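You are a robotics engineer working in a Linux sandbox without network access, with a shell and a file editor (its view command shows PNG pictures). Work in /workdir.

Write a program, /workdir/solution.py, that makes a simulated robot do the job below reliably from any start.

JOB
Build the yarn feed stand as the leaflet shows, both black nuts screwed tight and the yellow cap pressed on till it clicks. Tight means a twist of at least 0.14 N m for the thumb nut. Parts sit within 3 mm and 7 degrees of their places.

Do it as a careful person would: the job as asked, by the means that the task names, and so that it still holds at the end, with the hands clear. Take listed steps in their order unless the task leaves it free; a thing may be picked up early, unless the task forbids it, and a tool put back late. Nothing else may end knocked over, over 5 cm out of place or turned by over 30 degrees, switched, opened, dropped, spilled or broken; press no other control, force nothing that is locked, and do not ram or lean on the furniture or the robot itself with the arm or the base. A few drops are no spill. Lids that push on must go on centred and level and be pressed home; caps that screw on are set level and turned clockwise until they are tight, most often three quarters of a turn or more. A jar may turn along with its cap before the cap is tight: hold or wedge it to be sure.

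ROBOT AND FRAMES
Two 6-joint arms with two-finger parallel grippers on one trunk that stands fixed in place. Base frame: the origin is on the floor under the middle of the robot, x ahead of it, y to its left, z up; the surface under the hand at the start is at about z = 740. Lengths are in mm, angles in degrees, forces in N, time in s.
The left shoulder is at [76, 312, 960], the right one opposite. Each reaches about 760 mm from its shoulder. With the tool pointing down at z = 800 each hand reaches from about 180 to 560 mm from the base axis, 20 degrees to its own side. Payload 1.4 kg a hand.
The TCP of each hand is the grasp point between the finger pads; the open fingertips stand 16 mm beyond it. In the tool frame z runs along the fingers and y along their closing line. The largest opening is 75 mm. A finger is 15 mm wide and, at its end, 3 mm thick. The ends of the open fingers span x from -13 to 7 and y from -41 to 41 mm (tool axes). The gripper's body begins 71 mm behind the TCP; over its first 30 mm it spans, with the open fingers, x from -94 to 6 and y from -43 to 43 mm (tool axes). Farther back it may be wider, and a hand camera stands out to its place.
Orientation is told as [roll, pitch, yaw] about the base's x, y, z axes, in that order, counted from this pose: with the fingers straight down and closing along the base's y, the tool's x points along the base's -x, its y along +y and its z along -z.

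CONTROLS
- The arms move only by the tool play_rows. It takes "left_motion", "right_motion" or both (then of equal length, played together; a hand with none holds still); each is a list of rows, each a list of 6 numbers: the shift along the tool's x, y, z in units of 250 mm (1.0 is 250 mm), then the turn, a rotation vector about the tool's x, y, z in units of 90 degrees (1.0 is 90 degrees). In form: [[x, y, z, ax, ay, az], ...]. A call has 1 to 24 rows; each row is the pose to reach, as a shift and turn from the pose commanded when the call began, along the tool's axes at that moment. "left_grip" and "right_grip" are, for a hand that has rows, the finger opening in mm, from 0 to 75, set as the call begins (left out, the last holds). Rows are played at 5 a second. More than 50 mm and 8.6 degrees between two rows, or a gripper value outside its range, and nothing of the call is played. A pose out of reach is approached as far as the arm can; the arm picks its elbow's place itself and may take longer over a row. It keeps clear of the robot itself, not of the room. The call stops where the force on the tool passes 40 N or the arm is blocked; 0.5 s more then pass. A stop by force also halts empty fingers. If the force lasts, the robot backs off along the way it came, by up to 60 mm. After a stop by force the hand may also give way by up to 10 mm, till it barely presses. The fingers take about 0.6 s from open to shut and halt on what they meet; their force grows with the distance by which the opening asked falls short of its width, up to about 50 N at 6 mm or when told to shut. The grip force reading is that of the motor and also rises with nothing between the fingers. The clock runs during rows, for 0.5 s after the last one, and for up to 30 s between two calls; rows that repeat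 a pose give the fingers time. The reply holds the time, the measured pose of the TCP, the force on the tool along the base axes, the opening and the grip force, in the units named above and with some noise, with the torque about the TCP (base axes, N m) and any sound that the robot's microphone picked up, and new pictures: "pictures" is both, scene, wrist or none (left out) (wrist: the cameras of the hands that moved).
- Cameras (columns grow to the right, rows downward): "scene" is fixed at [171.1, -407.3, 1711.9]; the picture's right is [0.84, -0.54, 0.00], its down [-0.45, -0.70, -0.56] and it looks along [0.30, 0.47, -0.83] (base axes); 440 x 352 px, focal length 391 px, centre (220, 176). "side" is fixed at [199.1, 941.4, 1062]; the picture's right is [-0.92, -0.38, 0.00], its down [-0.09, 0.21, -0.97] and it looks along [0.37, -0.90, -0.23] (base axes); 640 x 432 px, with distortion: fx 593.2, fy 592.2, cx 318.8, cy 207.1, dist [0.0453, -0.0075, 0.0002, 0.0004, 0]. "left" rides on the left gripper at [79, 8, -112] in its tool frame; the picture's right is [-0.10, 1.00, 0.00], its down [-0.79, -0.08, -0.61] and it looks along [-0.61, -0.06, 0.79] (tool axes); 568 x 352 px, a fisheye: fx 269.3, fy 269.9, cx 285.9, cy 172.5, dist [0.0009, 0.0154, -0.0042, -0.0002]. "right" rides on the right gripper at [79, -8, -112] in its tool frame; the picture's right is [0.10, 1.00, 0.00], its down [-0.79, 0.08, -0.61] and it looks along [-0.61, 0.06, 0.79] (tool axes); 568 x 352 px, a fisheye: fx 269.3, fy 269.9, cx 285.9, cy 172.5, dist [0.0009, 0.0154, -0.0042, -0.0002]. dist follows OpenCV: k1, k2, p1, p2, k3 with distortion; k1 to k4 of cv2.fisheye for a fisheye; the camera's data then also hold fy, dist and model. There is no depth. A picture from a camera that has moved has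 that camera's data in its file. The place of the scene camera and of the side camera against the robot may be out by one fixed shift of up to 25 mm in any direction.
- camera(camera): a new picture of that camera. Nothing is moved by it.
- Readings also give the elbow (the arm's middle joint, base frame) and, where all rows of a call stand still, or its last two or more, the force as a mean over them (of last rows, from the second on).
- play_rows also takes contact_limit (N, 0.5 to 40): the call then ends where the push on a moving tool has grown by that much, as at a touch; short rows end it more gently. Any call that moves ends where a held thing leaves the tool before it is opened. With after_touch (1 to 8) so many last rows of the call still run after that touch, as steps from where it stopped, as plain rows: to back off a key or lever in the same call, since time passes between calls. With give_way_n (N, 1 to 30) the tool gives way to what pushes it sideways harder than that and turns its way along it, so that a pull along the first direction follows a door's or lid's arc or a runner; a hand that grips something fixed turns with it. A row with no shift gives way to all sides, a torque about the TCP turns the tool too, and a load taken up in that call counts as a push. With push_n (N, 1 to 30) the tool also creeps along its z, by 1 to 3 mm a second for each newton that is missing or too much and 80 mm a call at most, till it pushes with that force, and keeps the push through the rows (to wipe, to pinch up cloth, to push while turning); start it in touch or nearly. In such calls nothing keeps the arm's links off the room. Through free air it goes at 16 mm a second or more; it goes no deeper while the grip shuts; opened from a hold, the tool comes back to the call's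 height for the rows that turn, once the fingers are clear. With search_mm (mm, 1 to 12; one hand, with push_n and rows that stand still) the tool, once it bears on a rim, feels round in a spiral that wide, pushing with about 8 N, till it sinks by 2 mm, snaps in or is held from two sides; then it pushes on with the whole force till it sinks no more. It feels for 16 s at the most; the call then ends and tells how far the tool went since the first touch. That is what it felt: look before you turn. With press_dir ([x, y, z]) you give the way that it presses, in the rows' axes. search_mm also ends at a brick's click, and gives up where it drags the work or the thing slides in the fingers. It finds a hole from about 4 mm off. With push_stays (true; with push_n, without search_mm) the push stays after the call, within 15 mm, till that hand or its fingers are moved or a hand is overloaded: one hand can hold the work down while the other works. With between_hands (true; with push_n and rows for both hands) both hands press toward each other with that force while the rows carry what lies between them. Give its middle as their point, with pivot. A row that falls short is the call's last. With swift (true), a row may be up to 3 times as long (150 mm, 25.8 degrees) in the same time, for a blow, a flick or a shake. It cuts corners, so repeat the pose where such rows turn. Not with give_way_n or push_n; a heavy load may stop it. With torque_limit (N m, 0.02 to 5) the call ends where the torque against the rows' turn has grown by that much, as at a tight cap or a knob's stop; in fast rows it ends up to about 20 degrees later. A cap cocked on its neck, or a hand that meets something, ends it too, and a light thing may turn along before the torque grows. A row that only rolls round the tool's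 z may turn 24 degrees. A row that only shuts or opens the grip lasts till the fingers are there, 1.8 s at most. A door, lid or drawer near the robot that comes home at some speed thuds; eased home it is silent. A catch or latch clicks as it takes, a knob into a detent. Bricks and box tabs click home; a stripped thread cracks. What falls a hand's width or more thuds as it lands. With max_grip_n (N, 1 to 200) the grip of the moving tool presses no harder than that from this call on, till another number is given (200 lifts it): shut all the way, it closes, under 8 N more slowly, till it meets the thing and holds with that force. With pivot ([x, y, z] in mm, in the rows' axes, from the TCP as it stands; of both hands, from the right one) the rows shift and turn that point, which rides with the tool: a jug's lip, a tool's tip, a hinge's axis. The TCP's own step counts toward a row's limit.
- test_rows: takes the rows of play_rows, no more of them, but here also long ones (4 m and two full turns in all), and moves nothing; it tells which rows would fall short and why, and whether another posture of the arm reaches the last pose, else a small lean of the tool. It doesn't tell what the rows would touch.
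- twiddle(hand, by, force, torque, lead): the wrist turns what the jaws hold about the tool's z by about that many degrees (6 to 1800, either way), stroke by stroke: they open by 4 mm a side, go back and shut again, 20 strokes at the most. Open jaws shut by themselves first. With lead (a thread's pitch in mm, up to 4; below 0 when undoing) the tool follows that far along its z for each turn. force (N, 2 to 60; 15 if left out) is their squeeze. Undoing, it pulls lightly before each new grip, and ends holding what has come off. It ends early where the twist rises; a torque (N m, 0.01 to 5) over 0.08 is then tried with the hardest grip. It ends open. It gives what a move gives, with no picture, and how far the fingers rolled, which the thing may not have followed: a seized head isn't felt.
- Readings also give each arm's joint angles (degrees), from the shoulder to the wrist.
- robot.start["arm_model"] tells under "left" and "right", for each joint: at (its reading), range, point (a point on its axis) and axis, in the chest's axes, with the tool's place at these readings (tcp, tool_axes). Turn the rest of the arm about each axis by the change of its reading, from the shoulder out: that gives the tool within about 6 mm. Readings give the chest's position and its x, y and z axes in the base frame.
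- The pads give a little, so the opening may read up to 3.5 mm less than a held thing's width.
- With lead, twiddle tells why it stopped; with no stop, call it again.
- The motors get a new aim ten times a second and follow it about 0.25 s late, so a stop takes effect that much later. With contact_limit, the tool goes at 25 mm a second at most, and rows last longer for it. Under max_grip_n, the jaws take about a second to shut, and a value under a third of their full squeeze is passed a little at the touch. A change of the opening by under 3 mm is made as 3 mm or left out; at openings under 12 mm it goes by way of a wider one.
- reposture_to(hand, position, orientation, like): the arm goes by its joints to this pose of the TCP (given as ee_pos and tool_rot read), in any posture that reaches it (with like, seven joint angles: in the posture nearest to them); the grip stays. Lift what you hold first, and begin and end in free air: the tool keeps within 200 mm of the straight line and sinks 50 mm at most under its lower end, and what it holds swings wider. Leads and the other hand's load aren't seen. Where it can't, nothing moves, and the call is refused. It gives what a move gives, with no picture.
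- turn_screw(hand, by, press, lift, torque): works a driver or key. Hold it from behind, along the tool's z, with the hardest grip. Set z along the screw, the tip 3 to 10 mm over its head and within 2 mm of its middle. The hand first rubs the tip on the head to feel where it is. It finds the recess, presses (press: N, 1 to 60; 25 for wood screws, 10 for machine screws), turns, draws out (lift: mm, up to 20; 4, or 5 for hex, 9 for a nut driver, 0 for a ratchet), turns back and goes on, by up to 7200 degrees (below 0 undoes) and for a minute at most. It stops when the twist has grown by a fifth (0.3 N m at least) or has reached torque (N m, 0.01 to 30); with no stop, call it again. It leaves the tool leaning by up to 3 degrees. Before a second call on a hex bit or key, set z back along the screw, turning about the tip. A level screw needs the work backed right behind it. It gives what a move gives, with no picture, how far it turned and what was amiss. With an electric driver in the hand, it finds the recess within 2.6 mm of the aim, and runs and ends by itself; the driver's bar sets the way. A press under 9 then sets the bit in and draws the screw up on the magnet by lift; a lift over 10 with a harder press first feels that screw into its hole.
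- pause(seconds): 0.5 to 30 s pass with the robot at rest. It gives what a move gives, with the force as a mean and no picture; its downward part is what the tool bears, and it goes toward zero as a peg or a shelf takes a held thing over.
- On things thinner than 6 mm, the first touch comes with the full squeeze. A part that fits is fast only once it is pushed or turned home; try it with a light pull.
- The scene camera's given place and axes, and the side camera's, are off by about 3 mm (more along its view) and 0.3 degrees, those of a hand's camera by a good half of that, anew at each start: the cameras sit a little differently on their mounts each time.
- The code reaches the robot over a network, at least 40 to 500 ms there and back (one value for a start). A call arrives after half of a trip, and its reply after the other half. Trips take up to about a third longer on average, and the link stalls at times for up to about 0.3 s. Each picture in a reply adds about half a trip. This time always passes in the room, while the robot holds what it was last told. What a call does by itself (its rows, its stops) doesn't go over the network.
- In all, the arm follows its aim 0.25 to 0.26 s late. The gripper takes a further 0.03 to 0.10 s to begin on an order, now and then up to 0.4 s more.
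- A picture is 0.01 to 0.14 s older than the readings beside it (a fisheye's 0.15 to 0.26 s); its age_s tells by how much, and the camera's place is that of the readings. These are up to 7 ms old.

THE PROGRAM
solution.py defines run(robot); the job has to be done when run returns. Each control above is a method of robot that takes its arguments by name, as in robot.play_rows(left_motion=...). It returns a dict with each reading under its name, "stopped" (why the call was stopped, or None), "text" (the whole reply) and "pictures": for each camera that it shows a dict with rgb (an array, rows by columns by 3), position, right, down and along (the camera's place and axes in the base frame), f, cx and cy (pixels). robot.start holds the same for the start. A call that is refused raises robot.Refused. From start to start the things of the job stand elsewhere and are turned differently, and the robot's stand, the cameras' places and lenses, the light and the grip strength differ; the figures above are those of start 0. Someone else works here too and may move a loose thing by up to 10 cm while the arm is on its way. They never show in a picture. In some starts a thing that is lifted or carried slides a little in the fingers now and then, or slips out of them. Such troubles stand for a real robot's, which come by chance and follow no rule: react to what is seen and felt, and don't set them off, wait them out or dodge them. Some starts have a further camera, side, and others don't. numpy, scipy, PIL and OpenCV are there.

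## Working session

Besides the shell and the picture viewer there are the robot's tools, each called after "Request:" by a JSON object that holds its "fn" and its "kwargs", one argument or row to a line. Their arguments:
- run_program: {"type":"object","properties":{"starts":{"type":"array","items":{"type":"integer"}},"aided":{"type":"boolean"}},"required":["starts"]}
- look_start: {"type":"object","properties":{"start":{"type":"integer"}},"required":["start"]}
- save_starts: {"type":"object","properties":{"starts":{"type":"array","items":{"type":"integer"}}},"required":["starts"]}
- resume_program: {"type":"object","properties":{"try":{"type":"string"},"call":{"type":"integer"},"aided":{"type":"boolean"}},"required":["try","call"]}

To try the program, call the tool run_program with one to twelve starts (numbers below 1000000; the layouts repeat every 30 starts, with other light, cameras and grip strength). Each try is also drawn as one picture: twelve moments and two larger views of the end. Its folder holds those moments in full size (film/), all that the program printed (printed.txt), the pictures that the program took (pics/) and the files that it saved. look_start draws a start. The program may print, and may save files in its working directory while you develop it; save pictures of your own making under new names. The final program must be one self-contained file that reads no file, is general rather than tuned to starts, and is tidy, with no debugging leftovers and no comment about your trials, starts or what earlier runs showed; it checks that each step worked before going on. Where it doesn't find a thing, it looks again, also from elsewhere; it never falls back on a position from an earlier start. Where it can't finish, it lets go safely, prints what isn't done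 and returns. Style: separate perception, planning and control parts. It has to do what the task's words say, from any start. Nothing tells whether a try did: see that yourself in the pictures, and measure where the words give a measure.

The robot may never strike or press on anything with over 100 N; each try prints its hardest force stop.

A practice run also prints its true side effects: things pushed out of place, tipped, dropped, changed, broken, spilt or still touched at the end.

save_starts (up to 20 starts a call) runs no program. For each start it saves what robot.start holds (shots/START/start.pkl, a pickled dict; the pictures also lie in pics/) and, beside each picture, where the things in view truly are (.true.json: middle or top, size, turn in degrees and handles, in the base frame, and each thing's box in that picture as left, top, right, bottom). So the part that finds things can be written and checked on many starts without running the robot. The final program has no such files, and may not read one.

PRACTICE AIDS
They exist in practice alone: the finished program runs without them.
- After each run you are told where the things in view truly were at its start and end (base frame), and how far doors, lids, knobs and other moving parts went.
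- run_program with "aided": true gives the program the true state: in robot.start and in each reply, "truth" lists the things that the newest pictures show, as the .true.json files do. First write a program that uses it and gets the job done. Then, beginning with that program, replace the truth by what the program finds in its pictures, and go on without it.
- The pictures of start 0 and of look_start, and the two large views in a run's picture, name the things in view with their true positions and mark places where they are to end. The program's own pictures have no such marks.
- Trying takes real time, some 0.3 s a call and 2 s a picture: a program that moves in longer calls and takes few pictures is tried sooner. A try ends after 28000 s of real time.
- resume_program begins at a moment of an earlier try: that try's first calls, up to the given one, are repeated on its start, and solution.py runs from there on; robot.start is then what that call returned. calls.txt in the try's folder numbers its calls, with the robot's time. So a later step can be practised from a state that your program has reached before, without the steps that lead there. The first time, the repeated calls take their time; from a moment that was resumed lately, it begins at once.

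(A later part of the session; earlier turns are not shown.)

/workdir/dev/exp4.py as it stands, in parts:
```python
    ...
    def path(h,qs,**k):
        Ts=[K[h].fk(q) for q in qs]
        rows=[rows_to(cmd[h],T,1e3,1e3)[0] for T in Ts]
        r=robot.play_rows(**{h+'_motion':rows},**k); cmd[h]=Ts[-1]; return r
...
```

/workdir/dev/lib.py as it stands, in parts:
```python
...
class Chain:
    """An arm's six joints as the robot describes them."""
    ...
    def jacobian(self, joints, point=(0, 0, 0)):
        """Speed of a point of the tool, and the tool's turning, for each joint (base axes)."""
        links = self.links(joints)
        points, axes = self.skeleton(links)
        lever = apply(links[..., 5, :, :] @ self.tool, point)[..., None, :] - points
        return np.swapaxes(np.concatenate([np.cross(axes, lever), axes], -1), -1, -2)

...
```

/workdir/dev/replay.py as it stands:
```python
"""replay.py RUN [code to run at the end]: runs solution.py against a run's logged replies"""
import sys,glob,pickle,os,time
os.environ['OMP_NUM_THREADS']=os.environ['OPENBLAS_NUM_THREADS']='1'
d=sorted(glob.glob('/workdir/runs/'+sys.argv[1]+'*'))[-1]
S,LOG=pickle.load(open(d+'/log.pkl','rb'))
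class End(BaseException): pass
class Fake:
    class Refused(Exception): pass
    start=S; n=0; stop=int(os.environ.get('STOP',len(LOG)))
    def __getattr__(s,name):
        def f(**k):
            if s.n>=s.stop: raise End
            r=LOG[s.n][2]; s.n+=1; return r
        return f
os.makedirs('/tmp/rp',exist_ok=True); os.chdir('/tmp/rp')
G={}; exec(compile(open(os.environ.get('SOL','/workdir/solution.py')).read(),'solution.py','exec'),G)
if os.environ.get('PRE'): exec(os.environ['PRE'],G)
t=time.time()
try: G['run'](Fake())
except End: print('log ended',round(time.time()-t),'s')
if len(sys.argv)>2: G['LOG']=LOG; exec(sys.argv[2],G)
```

View /workdir/start0/pics/000_scene.png

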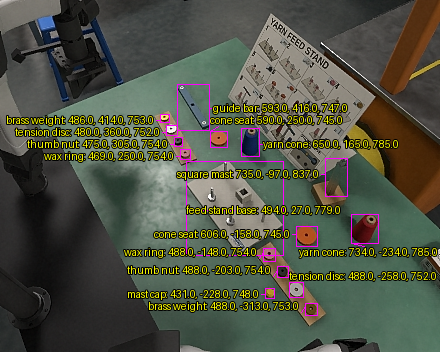

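```bash
cd /workdir && ls runs runs/011_start1 | head -60; ls runs/011_start1/film; cat runs/011_start1/printed.txt | head -150; ls tmp
```

```text
runs:
003_start0
004_start0
005_start0
006_start11
006_start20
007_start1
007_start10
007_start2
007_start3
007_start4
007_start8
008_start1
009_start1
010_start1
011_start1

runs/011_start1:
calls.txt
film
film.png
log.pkl
pics
printed.txt
solution.py
00_0s.png
01_26s.png
02_64s.png
03_92s.png
04_121s.png
05_158s.png
06_225s.png
07_282s.png
08_353s.png
09_440s.png
10_607s.png
11_675s.png
[12] unknown []
[13] plan left tension disc 0.1 5
[17] take tension disc [ 0.96 -0.25  1.8 ] [0.12 0.12 0.13]
[18]   down [ 0.7   0.19 -2.44] [-2.7   0.51  6.23]
[20]   shut True 33.0 [ 2.37 -1.27 14.19] [ 0.58  1.42 -2.22]
[24] present tension disc True [ 2.87 -0.14 15.64] 33.0
[25]      settle [1.61 0.09 3.67]
[26]      settle [0.26 1.26 3.77]
[27]      settle [-0.3  -0.12  3.77]
[28]    look True True [-0.86  0.31  3.67] [ 0.05  0.33 -0.04]
[29]    engage [ 0.85  1.34 -1.48] [-2.04  1.69  0.17]
[30]    engage [ 0.47  0.4  -4.67] [-3.72  1.93 -0.13]
[31]    lower [ 1.14 -0.41 17.48] [-0.15  0.14  0.76]
[32]    lower [ 0.46 -0.71  0.12] [ 0.43 -0.52  3.9 ]
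[35] released True [0.35 0.45 0.46] 0.1317841229226686
[36] plan left wax ring 0.11 5
[40] take wax ring [ 0.01 -0.   -0.  ] [0.13 0.06 0.  ]
[41]   down [ 0.78 -0.92 -1.03] [-2.79  1.59  5.33]
[43]   shut True 29.1 [ 3.18 -0.18 15.28] [ 1.58 -0.29 -1.08]
[47] present wax ring True [ 2.61 -0.05 16.33] 29.1
[48]      settle [ 0.13 -1.08  4.8 ]
[49]      settle [ 0.4  -0.16  3.68]
[50]    look True True [-0.4  -0.56  3.84] [ 0.21 -0.11 -0.35]
[51]    engage [2.71 2.75 2.92] [-3.28  2.08  2.42]
[52]    engage [2.87 2.74 2.83] [-5.07  3.34  3.37]
[53]    engage [2.8  2.42 2.7 ] [-2.4   2.3   5.03]
[54]    engage [2.85 2.44 2.72] [-3.4   2.26  5.33]
[56]      settle [ 1.85 -0.47  6.7 ]
[57]      settle [-0.71  0.27  3.62]
[58]    look True True [-0.78  0.22  3.86] [ 0.26  0.02 -0.2 ]
[59]    engage [ 0.82 -0.06 -3.67] [-3.67  2.74  0.09]
[60]    lower [ 1.05  1.2  27.04] [ 1.68 -1.22 10.74]
[61]    lower [ 1.05  1.1  26.81] [-1.04  0.46 11.74]
[62]    lower [ 1.05  1.05 26.81] [-1.    0.37 11.85]
[63]    lower [ 1.36  1.09 26.8 ] [-3.29  1.92 10.99]
[64]    lower [ 1.09  1.23 26.71] [-2.63  1.57 11.39]
[65]    lower [ 1.4   0.78 26.71] [ 0.1   0.28 12.16]
[68] released True [-0.05  0.77  0.14] 0.05160125986598963
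[69] plan left brass weight 0.1 5
[73] take brass weight [1.16 0.49 0.66] [ 0.38  0.33 -0.17]
[74]   down [ 1.25  1.11 -0.66] [-2.56  0.22  7.05]
[76]   shut True 25.0 [ 3.46 -0.13 15.93] [ 1.77  0.5  -0.43]
[80] present brass weight True [ 3.62  0.   16.05] 25.0
[81]      settle [0.27 0.73 2.3 ]
[82]    look True True [0.16 0.6  2.32] [0.3 0.2 0.1]
[83]    engage [ 0.32  1.73 -0.72] [-2.98  2.22 -0.07]
[84]    engage [ 0.17  0.06 -6.14] [-3.88  2.89 -0.11]
[85]    lower [-0.42 -0.99  0.43] [ 4.42 -1.98  1.16]
[88] released True [-0.32 -0.24  0.23] 0.09270763197082775
[89] plan left cone seat 0.08 20
[93] take cone seat [ 1.13 -1.25  0.2 ] [0.03 0.25 0.16]
[94]   down [-0.72 -1.7  -1.37] [-4.56  1.67  4.95]
[96]   shut True 52.5 [ 4.98 -0.01 14.97] [ 1.64 -0.3  -1.69]
[100] present cone seat True [ 5.03  0.13 16.96] 52.5
[101]      settle [-2.51  0.12  3.29]
[102]      settle [-0.47  0.78  5.13]
[103]      settle [-0.62 -0.99  2.85]
[104]      settle [-0.21 -0.22  5.21]
[105]    look True True [ 2.3  -0.58  5.55] [-0.11 -0.44  0.13]
[106]      settle [0.43 0.61 3.5 ]
[107]    look True True [0.39 0.72 3.68] [ 0.09 -0.1   0.3 ]
[108]    engage [0.36 2.79 0.23] [-2.74  1.52  0.37]
[109]    engage [ 0.67  3.42 -0.07] [-4.47  2.53  2.04]
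[110]    engage [ 0.79  3.36 -0.26] [-5.29  2.43  2.5 ]
[111]    engage [ 0.87  3.47 -0.4 ] [-6.56  2.76  3.85]
[113]      settle [-0.55  0.28  3.64]
[114]    look True True [-0.89  0.2   3.53] [-0.05  0.29  0.02]
[115]    engage [ 0.4   0.28 -1.65] [-4.33  2.21  0.  ]
[116]    engage [-0.17 -0.31 -7.12] [-4.95  2.53 -0.19]
[117]    lower [ 0.76  0.13 37.75] [ 0.11 -0.12  1.15]
[118]    lower [-0.59 -0.61 13.56] [ 0.18 -0.18  0.96]
[119]    lower [-0.    0.27  0.47] [-0.54  0.39  2.41]
[122] released True [0.2  0.51 0.84] 0.7847506344268754
[123] plan right cone seat 0.19 30
[127] take cone seat [ 0.7  -0.86 -0.95] [-0.19  0.18 -0.41]
[128]   down [ 1.27  0.25 -0.7 ] [-5.64 -1.17  3.96]
[130]   shut True 52.5 [ 6.72  0.68 15.38] [ 1.87 -0.3  -0.68]
[134] present cone seat True [ 6.67  0.21 15.77] 52.5
[135]      settle [-1.77 -0.5   1.07]
[136]      settle [ 1.04 -0.22  4.  ]
[137]      settle [-1.01 -0.63  2.19]
[138]      settle [0.95 0.62 3.61]
[139]      settle [0.23 0.48 4.42]
[140]    look True True [0.03 0.11 4.52] [-0.02 -0.29  0.01]
[141]    engage [-0.18  0.14 -2.49] [-3.49 -1.53  0.43]
[142]    engage [ 0.6  -0.45 -6.78] [-3.83 -1.77  0.15]
[143]    lower [ 0.66 -0.1  33.36] [0.07 0.11 1.22]
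[144]    lower [ 0.02 -0.45  8.45] [0.19 0.43 1.28]
[145]    lower [-0.8   0.3   1.45] [-0.35  0.03  3.32]
[146]    lower [0.14 0.94 1.37] [-2.83 -0.89  4.06]
[147]    lower [-0.5   0.53  1.6 ] [-2.52 -1.11  4.45]
[148]    lower [0.06 0.99 1.5 ] [-1.94 -1.22  4.46]
[151] released True [0.14 0.46 1.08] 0.9388022703638316
[152] plan right red cone 0.42 45
[156] take red cone [-0.09  0.46 -0.61] [-0.12  0.24 -0.08]
[158]   shut True 42.1 [46.06 -0.14 47.32] [1.22 0.13 2.16]
[162] present red cone True [45.75  0.08 46.97] 42.1
[163]      settle [-1.81 -2.28  4.15]
[164]      settle [-1.74 -0.06  3.57]
[165]      settle [-0.26 -1.34  2.72]
[166]      settle [-1.3  -0.91  3.54]
[167]      settle [-0.7   1.26  2.66]
[168]    look True True [-0.93 -0.42  2.52] [ 0.03  0.82 -0.13]
[169]    engage [-2.15  2.18  3.41] [-2.29 -1.98  0.2 ]
[170]    engage [-1.01  0.87 -4.83] [-3.46 -2.72 -0.6 ]
[171]    lower [ 1.23 -1.18 21.99] [2.19 1.85 0.41]
[172]    lower [-1.28  0.76  4.15] [-0.35 -0.23  2.9 ]
[173]    lower [-2.47  1.45  4.15] [-0.4  -0.15  2.56]
[174]    lower [-2.4   1.67  3.99] [-2.34 -1.87  3.79]
[175]    lower [-2.18  2.02  4.01] [-2.49 -2.07  3.88]
[176]    lower [-2.77  1.42  3.91] [-3.63 -3.16  4.22]
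[179] released True [-0.75  0.9   1.2 ] 0.5774217572687387
[180] plan left blue cone 0.33 40
[184] take blue cone [-1.23 -1.35 -1.78] [ 0.32  0.09 -0.03]
[186] take blue cone [ 0.08 -0.07 -0.94] [0.11 0.1  0.3 ]
[188]   shut True 43.2 [37.93 -0.32 52.41] [-2.28  0.61  0.45]
[192] present blue cone True [38.84  0.19 50.34] 43.2
[193]      settle [-2.14  1.   -1.2 ]
[194]      settle [-2.25 -0.44  1.42]
[195]      settle [-0.45  2.27  2.78]
[196]      settle [0.4  0.55 3.04]
[197]    look True True [0.38 0.27 2.97] [ 0.28 -0.1  -0.13]
[198]    engage [1.46 1.04 2.67] [-5.21  4.47  0.58]
[199]    engage [1.49 2.05 2.27] [-4.85  4.23  1.21]
[200]    engage [ 1.3   1.   -8.51] [-2.77  1.97 -0.08]
[201]    lower [ 0.1   0.33 25.83] [ 0.68 -0.58  1.24]
[202]    lower [0.22 0.28 4.16] [-0.32 -0.43  2.72]
[203]    lower [0.53 0.82 3.92] [-2.39  1.25  2.75]
[204]    lower [0.81 1.07 4.06] [-1.49  0.57  2.41]
[205]    lower [1.32 1.09 3.96] [-1.9   1.11  2.92]
[206]    lower [1.42 1.8  3.94] [-1.96  1.38  3.12]
[209] released True [-0.13 -0.67  2.05] 4.632188633837317
[211] plan right mast 4.08 70
[216] take mast [-4.31  0.41 -0.15] [-0.13 -0.55  0.43]
[218] take mast [-2.37  0.24  0.42] [-0.11 -0.42  0.31]
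[220] take mast [-0.43  0.42 -0.11] [-0.06 -0.26 -0.12]
[222]   shut True 17.7 [116.65  -0.74  38.22] [ 2.36 -0.29  1.71]
[226] present mast True [117.07  -0.48  38.27] 17.7
[227]      settle [-1.02 -2.45  0.14]
[228]      settle [-1.54  0.3  -1.33]
[229]      settle [-1.   -0.29 -1.59]
[230]      settle [-3.14 -0.93  0.7 ]
[231]      settle [-2.57 -0.9   0.71]
[232]    look True True [-2.31 -2.01  1.34] [ 0.63  0.47 -0.28]
[233]      settle [-1.13 -0.06  1.17]
[234]      settle [0.55 0.89 1.5 ]
[235]      settle [-1.07 -0.02  2.4 ]
[236]      settle [-1.09 -1.3   3.26]
[237]      settle [ 0.42 -0.43  3.55]
[238]    look True True [0.45 0.84 2.33] [ 0.26 -0.31  0.02]
a1.py
a2.py
a3.py
a4.py
a5.py
a6.py
ba.py
ba0.pkl
ba1.pkl
ba2.py
ba3.py
ba4.py
bb11.pkl
bb20.pkl
bc11.pkl
bc20.pkl
c.png
col.py
col2.py
f1.py
f2.py
gm.py
leaf.png
m.png
mask_left.png
mask_right.png
mean_left.png
mean_right.png
o11.txt
o20.txt
ov0.png
ov1.png
ov10.png
ov11.png
ov11_0.png
ov11_1.png
ov11_10.png
ov11_11.png
ov11_12.png
ov11_13.png
ov11_14.png
ov11_15.png
ov11_16.png
ov11_17.png
ov11_18.png
ov11_19.png
ov11_2.png
ov11_20.png
ov11_21.png
ov11_22.png
ov11_23.png
ov11_24.png
ov11_25.png
ov11_26.png
ov11_27.png
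ov11_28.png
ov11_29.png
ov11_3.png
ov11_30.png
ov11_31.png
ov11_32.png
ov11_33.png
ov11_34.png
ov11_35.png
ov11_36.png
ov11_37.png
ov11_4.png
ov11_5.png
ov11_6.png
ov11_7.png
ov11_8.png
ov11_9.png
ov12.png
ov13.png
ov14.png
ov15.png
ov16.png
ov17.png
ov18.png
ov19.png
ov2.png
ov20.png
ov20_0.png
ov20_1.png
ov20_10.png
ov20_11.png
ov20_12.png
ov20_13.png
ov20_14.png
ov20_15.png
ov20_16.png
ov20_17.png
ov20_18.png
ov20_19.png
ov20_2.png
ov20_20.png
ov20_21.png
ov20_22.png
ov20_23.png
ov20_24.png
ov20_25.png
ov20_26.png
ov20_27.png
ov20_28.png
ov20_29.png
ov20_3.png
ov20_30.png
ov20_31.png
ov20_32.png
ov20_33.png
ov20_34.png
ov20_35.png
ov20_36.png
ov20_37.png
ov20_4.png
ov20_5.png
ov20_6.png
ov20_7.png
ov20_8.png
ov20_9.png
ov21.png
ov22.png
ov23.png
ov24.png
ov25.png
ov3.png
ov4.png
ov5.png
ov6.png
ov7.png
ov8.png
ov9.png
reach.py
sc0.png
sc1.png
sc2.png
sd0.png
sd1.png
sd2.png
sd3.png
sv1.png
sv10.png
sv2.png
sv3.png
sv4.png
sv8.png
t1.py
truth.py
```

View /workdir/tmp/leaf.png

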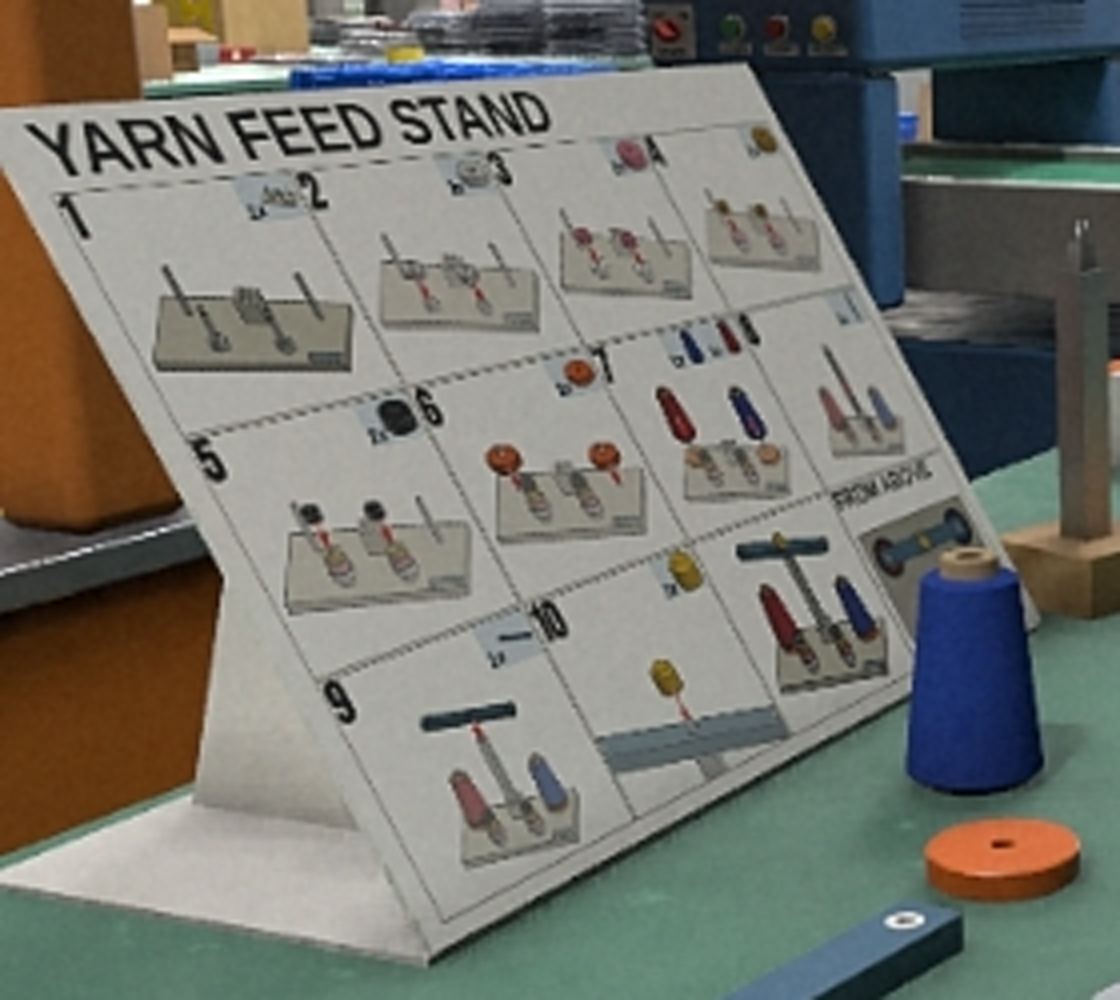

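View /workdir/runs/011_start1/film.png

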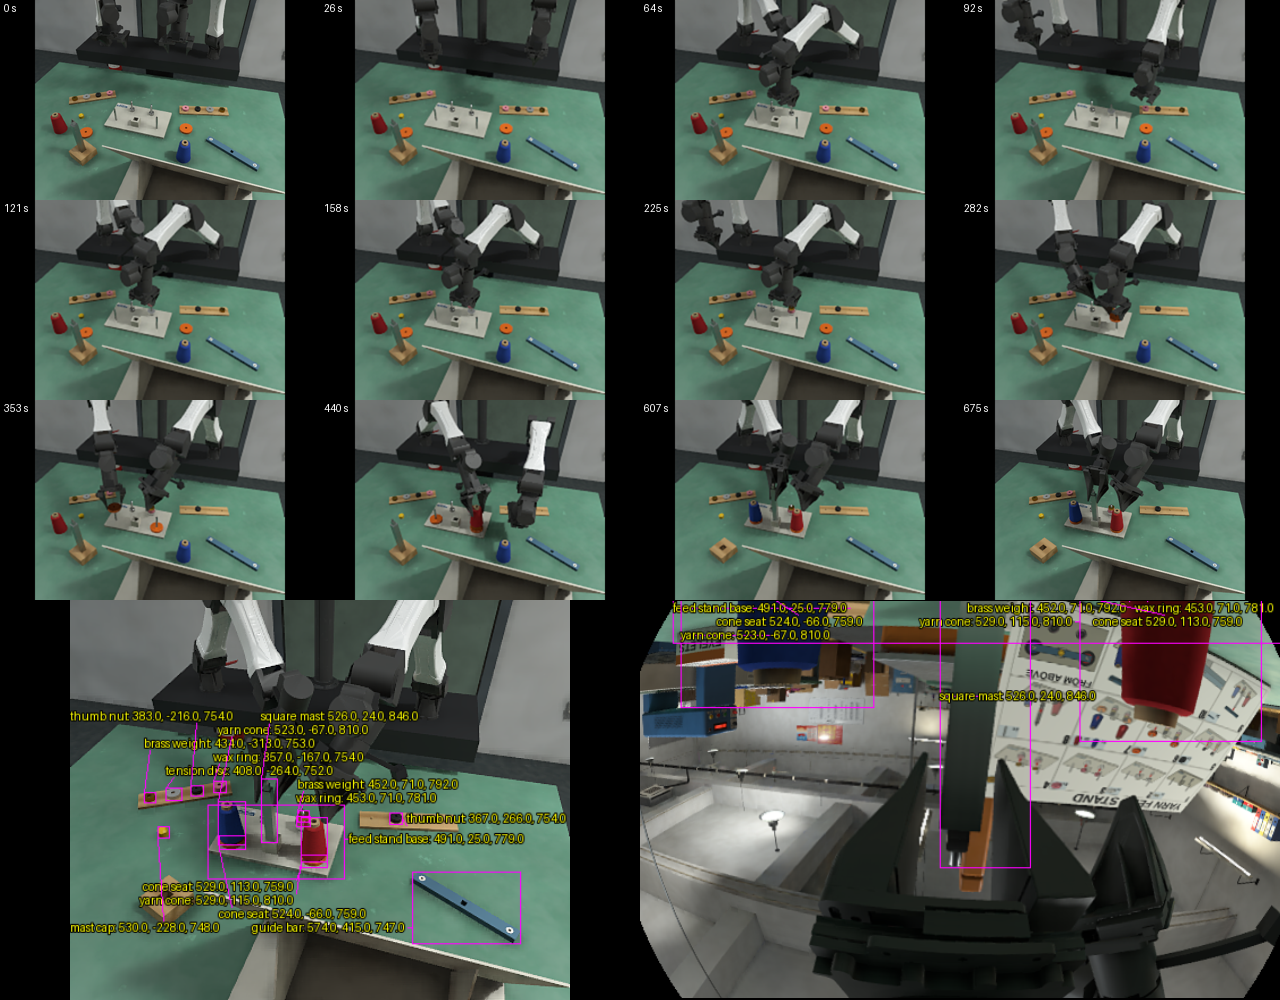

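```bash
cd /workdir && time python3 dev/replay.py 011 "
import pickle
pickle.dump(TRACE,open('/workdir/tmp/trace011.pkl','wb'))
trace('left',47,65)
" | tail -22; cat > tmp/band.py <<'E'
import pickle,numpy as np
np.set_printoptions(precision=2,suppress=True,linewidth=200)
T=pickle.load(open('/workdir/tmp/trace011.pkl','rb')); D=np.pi/180
for side in('left','right'):
    dq=[];lag=[]
    for n in sorted(T)[1:]:
        if T[n][0]==side:
            dq.append((T[n][1][side][1]-T[n-1][1][side][1])/D); lag.append((T[n][1][side][0]-T[n][1][side][1])/D)
    dq=np.array(dq);lag=np.array(lag)
    for j in range(6):
        p=lag[dq[:,j]>1.5,j]; m=lag[dq[:,j]<-1.5,j]
        print(side,j+1,'+',len(p),np.percentile(p,[10,50,90]),'-',len(m),np.percentile(m,[10,50,90]))
E
python3 tmp/band.py; head -30 runs/011_start1/calls.txt | cut -c1-200
```

```text
[259]    lower [-0.43  0.27  1.03] [0.68 0.54 0.76]
[260]    lower [-0.45  0.86  0.73] [-0.82  0.34  3.08]
[263] released True [ 0.56 -0.13  1.06] 0.46826863293631976
47 116.7 - dq [0. 0. 0. 0. 0. 0.] lag [-0.11  1.36 -0.6   0.85 -0.22  0.23] F [ 0.1 -0.1  0.7] T [ 0.01 -0.01 -0.02]
48 120.8 l dq [ 0.74  2.96 -0.54 -1.62  0.95  1.54] lag [ 0.34  0.98 -0.32 -0.78  0.6   0.46] F [-4.2  2.8 -0.2] T [-0.02  0.03 -0.04]
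49 124.2 l dq [-0.11 -0.01  0.28 -0.19 -0.12 -0.31] lag [ 0.39  0.99 -0.52 -0.64  0.69  0.73] F [-4.4  2.4 -0. ] T [-0.04  0.   -0.05]
50 125.5 - dq [ 0.    0.05 -0.09  0.04  0.    0.  ] lag [ 0.38  0.94 -0.43 -0.68  0.69  0.73] F [-3.9  2.7 -0.1] T [-0.03  0.02 -0.03]
51 128.0 l dq [ 0.07 -0.05  0.24 -0.68  0.17  0.27] lag [ 0.32  2.02 -0.67 -0.    0.52  0.46] F [-3.3  2.1  2.4] T [-0.03  0.05  0.  ]
52 129.6 l dq [ 0.03  0.38 -0.66  0.5   0.07  0.03] lag [ 0.29  2.09 -0.01 -0.5   0.45  0.43] F [-5.1  3.3  3.4] T [ 0.   -0.01 -0.01]
53 131.2 l dq [ 0.01 -0.11  0.23 -0.12  0.    0.01] lag [ 0.28  2.65 -0.24 -0.38  0.45  0.43] F [-2.4  2.3  5. ] T [-0.06  0.03  0.01]
54 132.9 l dq [ 0.02  0.33 -0.59  0.48  0.07  0.02] lag [ 0.26  2.77  0.35 -0.86  0.38  0.4 ] F [-3.4  2.3  5.3] T [-0.02 -0.02  0.03]
55 134.4 l dq [ 0.   -0.08  0.17 -0.09  0.    0.  ] lag [ 0.26  3.3   0.18 -0.76  0.38  0.4 ] F [-0.9  0.9  7.6] T [-0.01  0.03 -0.03]
56 138.3 l dq [-0.38 -0.89  0.69 -0.49 -0.61  0.01] lag [ 0.48  1.49 -0.75 -0.16  0.8   0.45] F [-2.6  1.8  0.2] T [-0.04  0.02 -0.02]
57 141.7 l dq [ 0.15  0.22  0.37  0.25  0.18 -0.34] lag [ 0.39  1.42 -1.12 -0.24  0.68  0.73] F [-4.4  2.9  0.3] T [-0.01  0.04 -0.01]
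58 142.8 - dq [ 0.01  0.02 -0.03  0.02  0.    0.01] lag [ 0.38  1.4  -1.09 -0.26  0.68  0.72] F [-4.5  3.  -0.1] T [-0.01  0.02 -0.01]
59 145.4 l dq [ 0.05  1.29 -0.67  0.1   0.11  0.35] lag [ 0.33  1.15 -0.42 -0.36  0.57  0.37] F [-3.7  2.7  0.1] T [-0.02  0.02 -0.02]
60 148.4 l dq [-0.23 -2.38  4.97 -4.44 -0.15 -0.03] lag [-0.03  2.79  1.42 -2.88 -0.41 -0.37] F [ 1.7 -1.2 10.7] T [0.08 0.03 0.  ]
61 151.6 l dq [-0.07  0.11 -0.15  0.12 -0.12 -0.07] lag [-0.12  3.77  1.78 -3.43 -0.45 -0.38] F [-1.   0.5 11.7] T [ 0.06  0.04 -0.01]
62 155.1 l dq [-0.02 -0.02  0.04 -0.02  0.    0.08] lag [-0.13  3.8   1.83 -3.45 -0.37 -0.42] F [-1.   0.4 11.8] T [0.08 0.03 0.02]
63 158.5 l dq [ 0.02  0.06 -0.12  0.06 -0.   -0.08] lag [-0.16  3.74  1.95 -3.5  -0.33 -0.4 ] F [-3.3  1.9 11. ] T [0.06 0.01 0.06]
64 161.8 l dq [-0.07 -0.02  0.06 -0.05 -0.1   0.03] lag [-0.12  3.76  1.89 -3.45 -0.22 -0.37] F [-2.6  1.6 11.4] T [0.06 0.   0.04]
65 165.3 l dq [ 0.08 -0.06  0.12 -0.04  0.1  -0.02] lag [-0.14  3.83  1.78 -3.42 -0.19 -0.37] F [ 0.1  0.3 12.2] T [0.07 0.08 0.03]
left 1 + 14 [-0.21  0.18  0.44] - 9 [-0.3  -0.1   0.08]
left 2 + 21 [0.84 1.22 1.72] - 19 [-1.58 -0.64  0.81]
left 3 + 19 [-0.09  0.38  1.14] - 19 [-1.39 -0.94 -0.45]
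left 4 + 20 [-0.44  0.39  0.67] - 25 [-1.1  -0.53 -0.17]
left 5 + 8 [0.36 0.66 0.92] - 8 [-0.77 -0.52 -0.18]
left 6 + 13 [0.4  0.52 0.68] - 10 [-0.5  -0.36 -0.19]
right 1 + 10 [-0.25 -0.01  0.12] - 10 [-0.32 -0.13  0.16]
right 2 + 17 [0.81 1.19 1.48] - 14 [-1.79 -0.86  1.02]
right 3 + 15 [0.12 0.73 0.98] - 13 [-1.09 -0.87 -0.17]
right 4 + 15 [-0.54  0.51  0.79] - 18 [-1.28 -0.84 -0.29]
right 5 + 7 [0.01 0.47 0.59] - 11 [-0.73 -0.55 -0.36]
right 6 + 9 [0.52 0.71 0.92] - 10 [-0.83 -0.61 -0.21]
1 2.1 s play_rows
2 4.3 s play_rows
3 6.1 s play_rows
4 7.3 s play_rows
5 13.1 s play_rows
6 14.3 s play_rows
7 17.6 s play_rows
8 18.8 s play_rows
9 21.5 s play_rows
10 22.7 s play_rows
11 25.7 s play_rows
12 28.3 s play_rows
13 29.7 s play_rows
14 32.2 s play_rows
15 33.4 s play_rows
16 37.0 s play_rows
17 38.2 s play_rows
18 41.0 s play_rows
19 43.7 s play_rows
20 44.9 s play_rows
21 47.8 s play_rows
22 51.2 s play_rows
23 55.5 s play_rows
24 56.6 s play_rows
25 60.8 s play_rows
26 64.2 s play_rows
27 67.6 s play_rows
28 69.0 s play_rows
29 71.6 s play_rows
30 73.2 s play_rows
real	0m32.346s
user	0m31.625s
sys	0m0.553s
```

```bash
cd /workdir && cat > tmp/k.py <<'E'
import sys,pickle,glob
sys.path.insert(0,'/workdir/dev')
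from lib import *
np.set_printoptions(precision=2,suppress=True,linewidth=200)
T=pickle.load(open('/workdir/tmp/trace011.pkl','rb'))
S,LOG=pickle.load(open('runs/011_start1/log.pkl','rb'))
for side in('left','right'):
    c=Chain(S,side); print(np.degrees(c.limits)); print(c.points,c.axes,c.tool)
    L=[];Q=[]
    for n in sorted(T):
        if T[n][0]==side:
            aim,q,f,tq,w=T[n][1][side]
            J=c.jacobian(q); tau=-(J[:3].T@f/1000+J[3:].T@tq)
            L.append(aim-q);Q.append(tau)
    L=np.array(L);Q=np.array(Q)
    for j in range(6):
        p=np.polyfit(L[:,j],Q[:,j],1); print(side,j+1,p,np.std(Q[:,j]-np.polyval(p,L[:,j])),np.ptp(Q[:,j]))
print(LOG[60][2]['text'])
print(LOG[60][2].keys())
E
python3 tmp/k.py; cat shots/1/pics/*scene.true.json | head -c 1500
```

```text
[[-148.  -88.    2.  -88.    2. -118.]
 [ 173.  118.  175.   88.  178.  118.]]
[[  60.02  299.98  919.2 ]
 [  77.72  290.67  960.1 ]
 [ 117.81  269.65 1220.2 ]
 [ 340.76  152.56 1234.2 ]
 [ 375.55  134.25 1160.1 ]
 [ 340.56  152.96 1124.9 ]] [[ 0.    0.   -1.  ]
 [ 0.46  0.89  0.  ]
 [ 0.46  0.89  0.  ]
 [ 0.46  0.89  0.  ]
 [ 0.89 -0.46 -0.  ]
 [-0.   -0.01  1.  ]] [[ -1.     0.01   0.   296.66]
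 [  0.01   1.     0.01 154.58]
 [ -0.     0.01  -1.   993.9 ]
 [  0.     0.     0.     1.  ]]
left 1 [22.75  0.  ] 0.1260647598386682 0.679945176008361
left 2 [38.45 -0.52] 1.1121981048210514 6.709197071320826
left 3 [56.76 -0.04] 0.4837043123203614 4.715625944831056
left 4 [ 5.55 -0.59] 0.6247956217540488 2.6843377708335465
left 5 [-1.25 -0.01] 0.04946340162136094 0.2825094392256242
left 6 [ 5.36 -0.  ] 0.029474802352450636 0.25214331503668286
[[-148.  -88.    2.  -88.    2. -118.]
 [ 173.  118.  175.   88.  178.  118.]]
[[  59.78 -300.02  919.2 ]
 [  76.78 -289.53  960.1 ]
 [ 140.   -250.86 1213.5 ]
 [ 353.75 -119.84 1240.8 ]
 [ 387.46  -99.26 1166.8 ]
 [ 353.75 -119.84 1131.5 ]] [[ 0.    0.    1.  ]
 [-0.52  0.85  0.  ]
 [-0.52  0.85  0.  ]
 [-0.52  0.85  0.  ]
 [-0.85 -0.52  0.  ]
 [-0.   -0.   -1.  ]] [[  -1.     -0.02   -0.    309.75]
 [  -0.02    1.     -0.   -120.52]
 [   0.     -0.     -1.   1000.5 ]
 [   0.      0.      0.      1.  ]]
right 1 [-28.39  -0.02] 0.21489279474411815 1.1061462207701918
right 2 [25.44 -0.37] 0.6884196678372476 4.222517130937884
right 3 [51.27 -0.15] 0.3459489158598036 2.7507135679887864
right 4 [11.33 -0.3 ] 0.44274937098084083 2.1341758174870353
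right 5 [11.52 -0.11] 0.21260479710683722 0.9194503268947161
right 6 [9.04 0.04] 0.08099270136174949 0.429385283559149
time_s: 151.6
left_ee_pos: [458.5, 76.4, 819.6]
left_tool_rot: [-0.4, -2.0, -20.8]
left_ft_force: [-1.0, 0.9, 11.5]
left_mean force: [-1.04, 0.46, 11.74]
left_wrist_torque: [0.06, 0.04, -0.01]
left_gripper_width: 29.1
left_grasp_force: 23.9
left_joint angles: [28.5, 57.5, 0.0, 55.5, 64.9, 89.9, 7.8]
left_elbow: [273.0, 184.1, 1102.0]
right_ee_pos: [293.4, 26.1, 890.3]
right_tool_rot: [2.4, -45.0, 80.3]
right_ft_force: [-0.4, -0.7, 1.7]
right_mean force: [-0.35, 0.01, 0.81]
right_wrist_torque: [-0.04, 0.01, -0.02]
right_gripper_width: 0.0
right_grasp_force: 44.9
right_joint angles: [46.7, 9.4, 0.0, 123.7, 8.2, 64.8, -25.6]
right_elbow: [102.9, -254.0, 1220.0]
left joints allow a turn about the tool's z of: [130.0, -110.0]
chest position: [-0.3, -0.0, 960.1]
chest axes: [[1.0, 0.0, 0.0002], [0.0, 1.0, 0.0], [-0.0002, 0.0, 1.0]]
dict_keys(['stopped', 'text', 'time_s', 'left_ee_pos', 'left_tool_rot', 'left_ft_force', 'left_mean force', 'left_wrist_torque', 'left_gripper_width', 'left_grasp_force', 'left_joint angles', 'left_elbow', 'right_ee_pos', 'right_tool_rot', 'right_ft_force', 'right_mean force', 'right_wrist_torque', 'right_gripper_width', 'right_grasp_force', 'right_joint angles', 'right_elbow', "left joints allow a turn about the tool's z of", 'chest position', 'chest axes', 'pictures'])
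{"time_s": 0.0, "things": [{"name": "feed stand base", "centre": [491.0, 25.0, 779.0], "size": [260.0, 150.0, 79.0], "yaw": -92.0, "tilt": 0, "foot_top_z": [740.0, 819.0], "box": [121, 177, 241, 245]}, {"name": "tension disc", "centre": [358.0, 319.0, 752.0], "size": [34.0, 34.0, 9.0], "yaw": -79.0, "tilt": 0, "foot_top_z": [748.0, 757.0], "box": [301, 187, 315, 199]}, {"name": "wax ring", "centre": [379.0, 211.0, 754.0], "size": [30.0, 30.0, 12.0], "yaw": -79.0, "tilt": 0, "foot_top_z": [748.0, 760.0], "box": [259, 185, 271, 197]}, {"name": "brass weight", "centre": [348.0, 373.0, 753.0], "size": [26.0, 26.0, 10.0], "yaw": -79.0, "tilt": 0, "foot_top_z": [748.0, 758.0], "box": [324, 189, 335, 199]}, {"name": "cone seat", "centre": [493.0, 231.0, 745.0], "size": [54.0, 54.0, 11.0], "yaw": -91.0, "tilt": 0, "foot_top_z": [740.0, 751.0], "box": [254, 217, 277, 236]}, {"name": "yarn cone", "centre": [620.0, -274.0, 785.0], "size": [54.0, 54.0, 90.0], "yaw": -99.0, "tilt": 0, "foot_top_z": [740.0, 830.0], "box": [27, 198, 58, 236]}, {"name": "tension disc", "centre": [408.0, -264.0, 752.0], "size": [34.0, 34.0, 9.0], "yaw": -62.0, "tilt": 0, "foot_top_z": [748.0, 757.0], "box": [84, 165, 98, 176]}, {"name": "wax ring", "centre": [357.0, -167.0, 754.0], "size": [30.0, 30.0, 12.0], "yaw": -62.0, "tilt": 0, "foot_top_z": [748.0, 760.0], "box": [126, 159, 137, 169]}, {"name": "brass weight", "centre": [434.0, -313.0, 753.0], "size": [26.0, 26.0, 10.0], "yaw": -62.0, "tilt": 0, "foot_
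```

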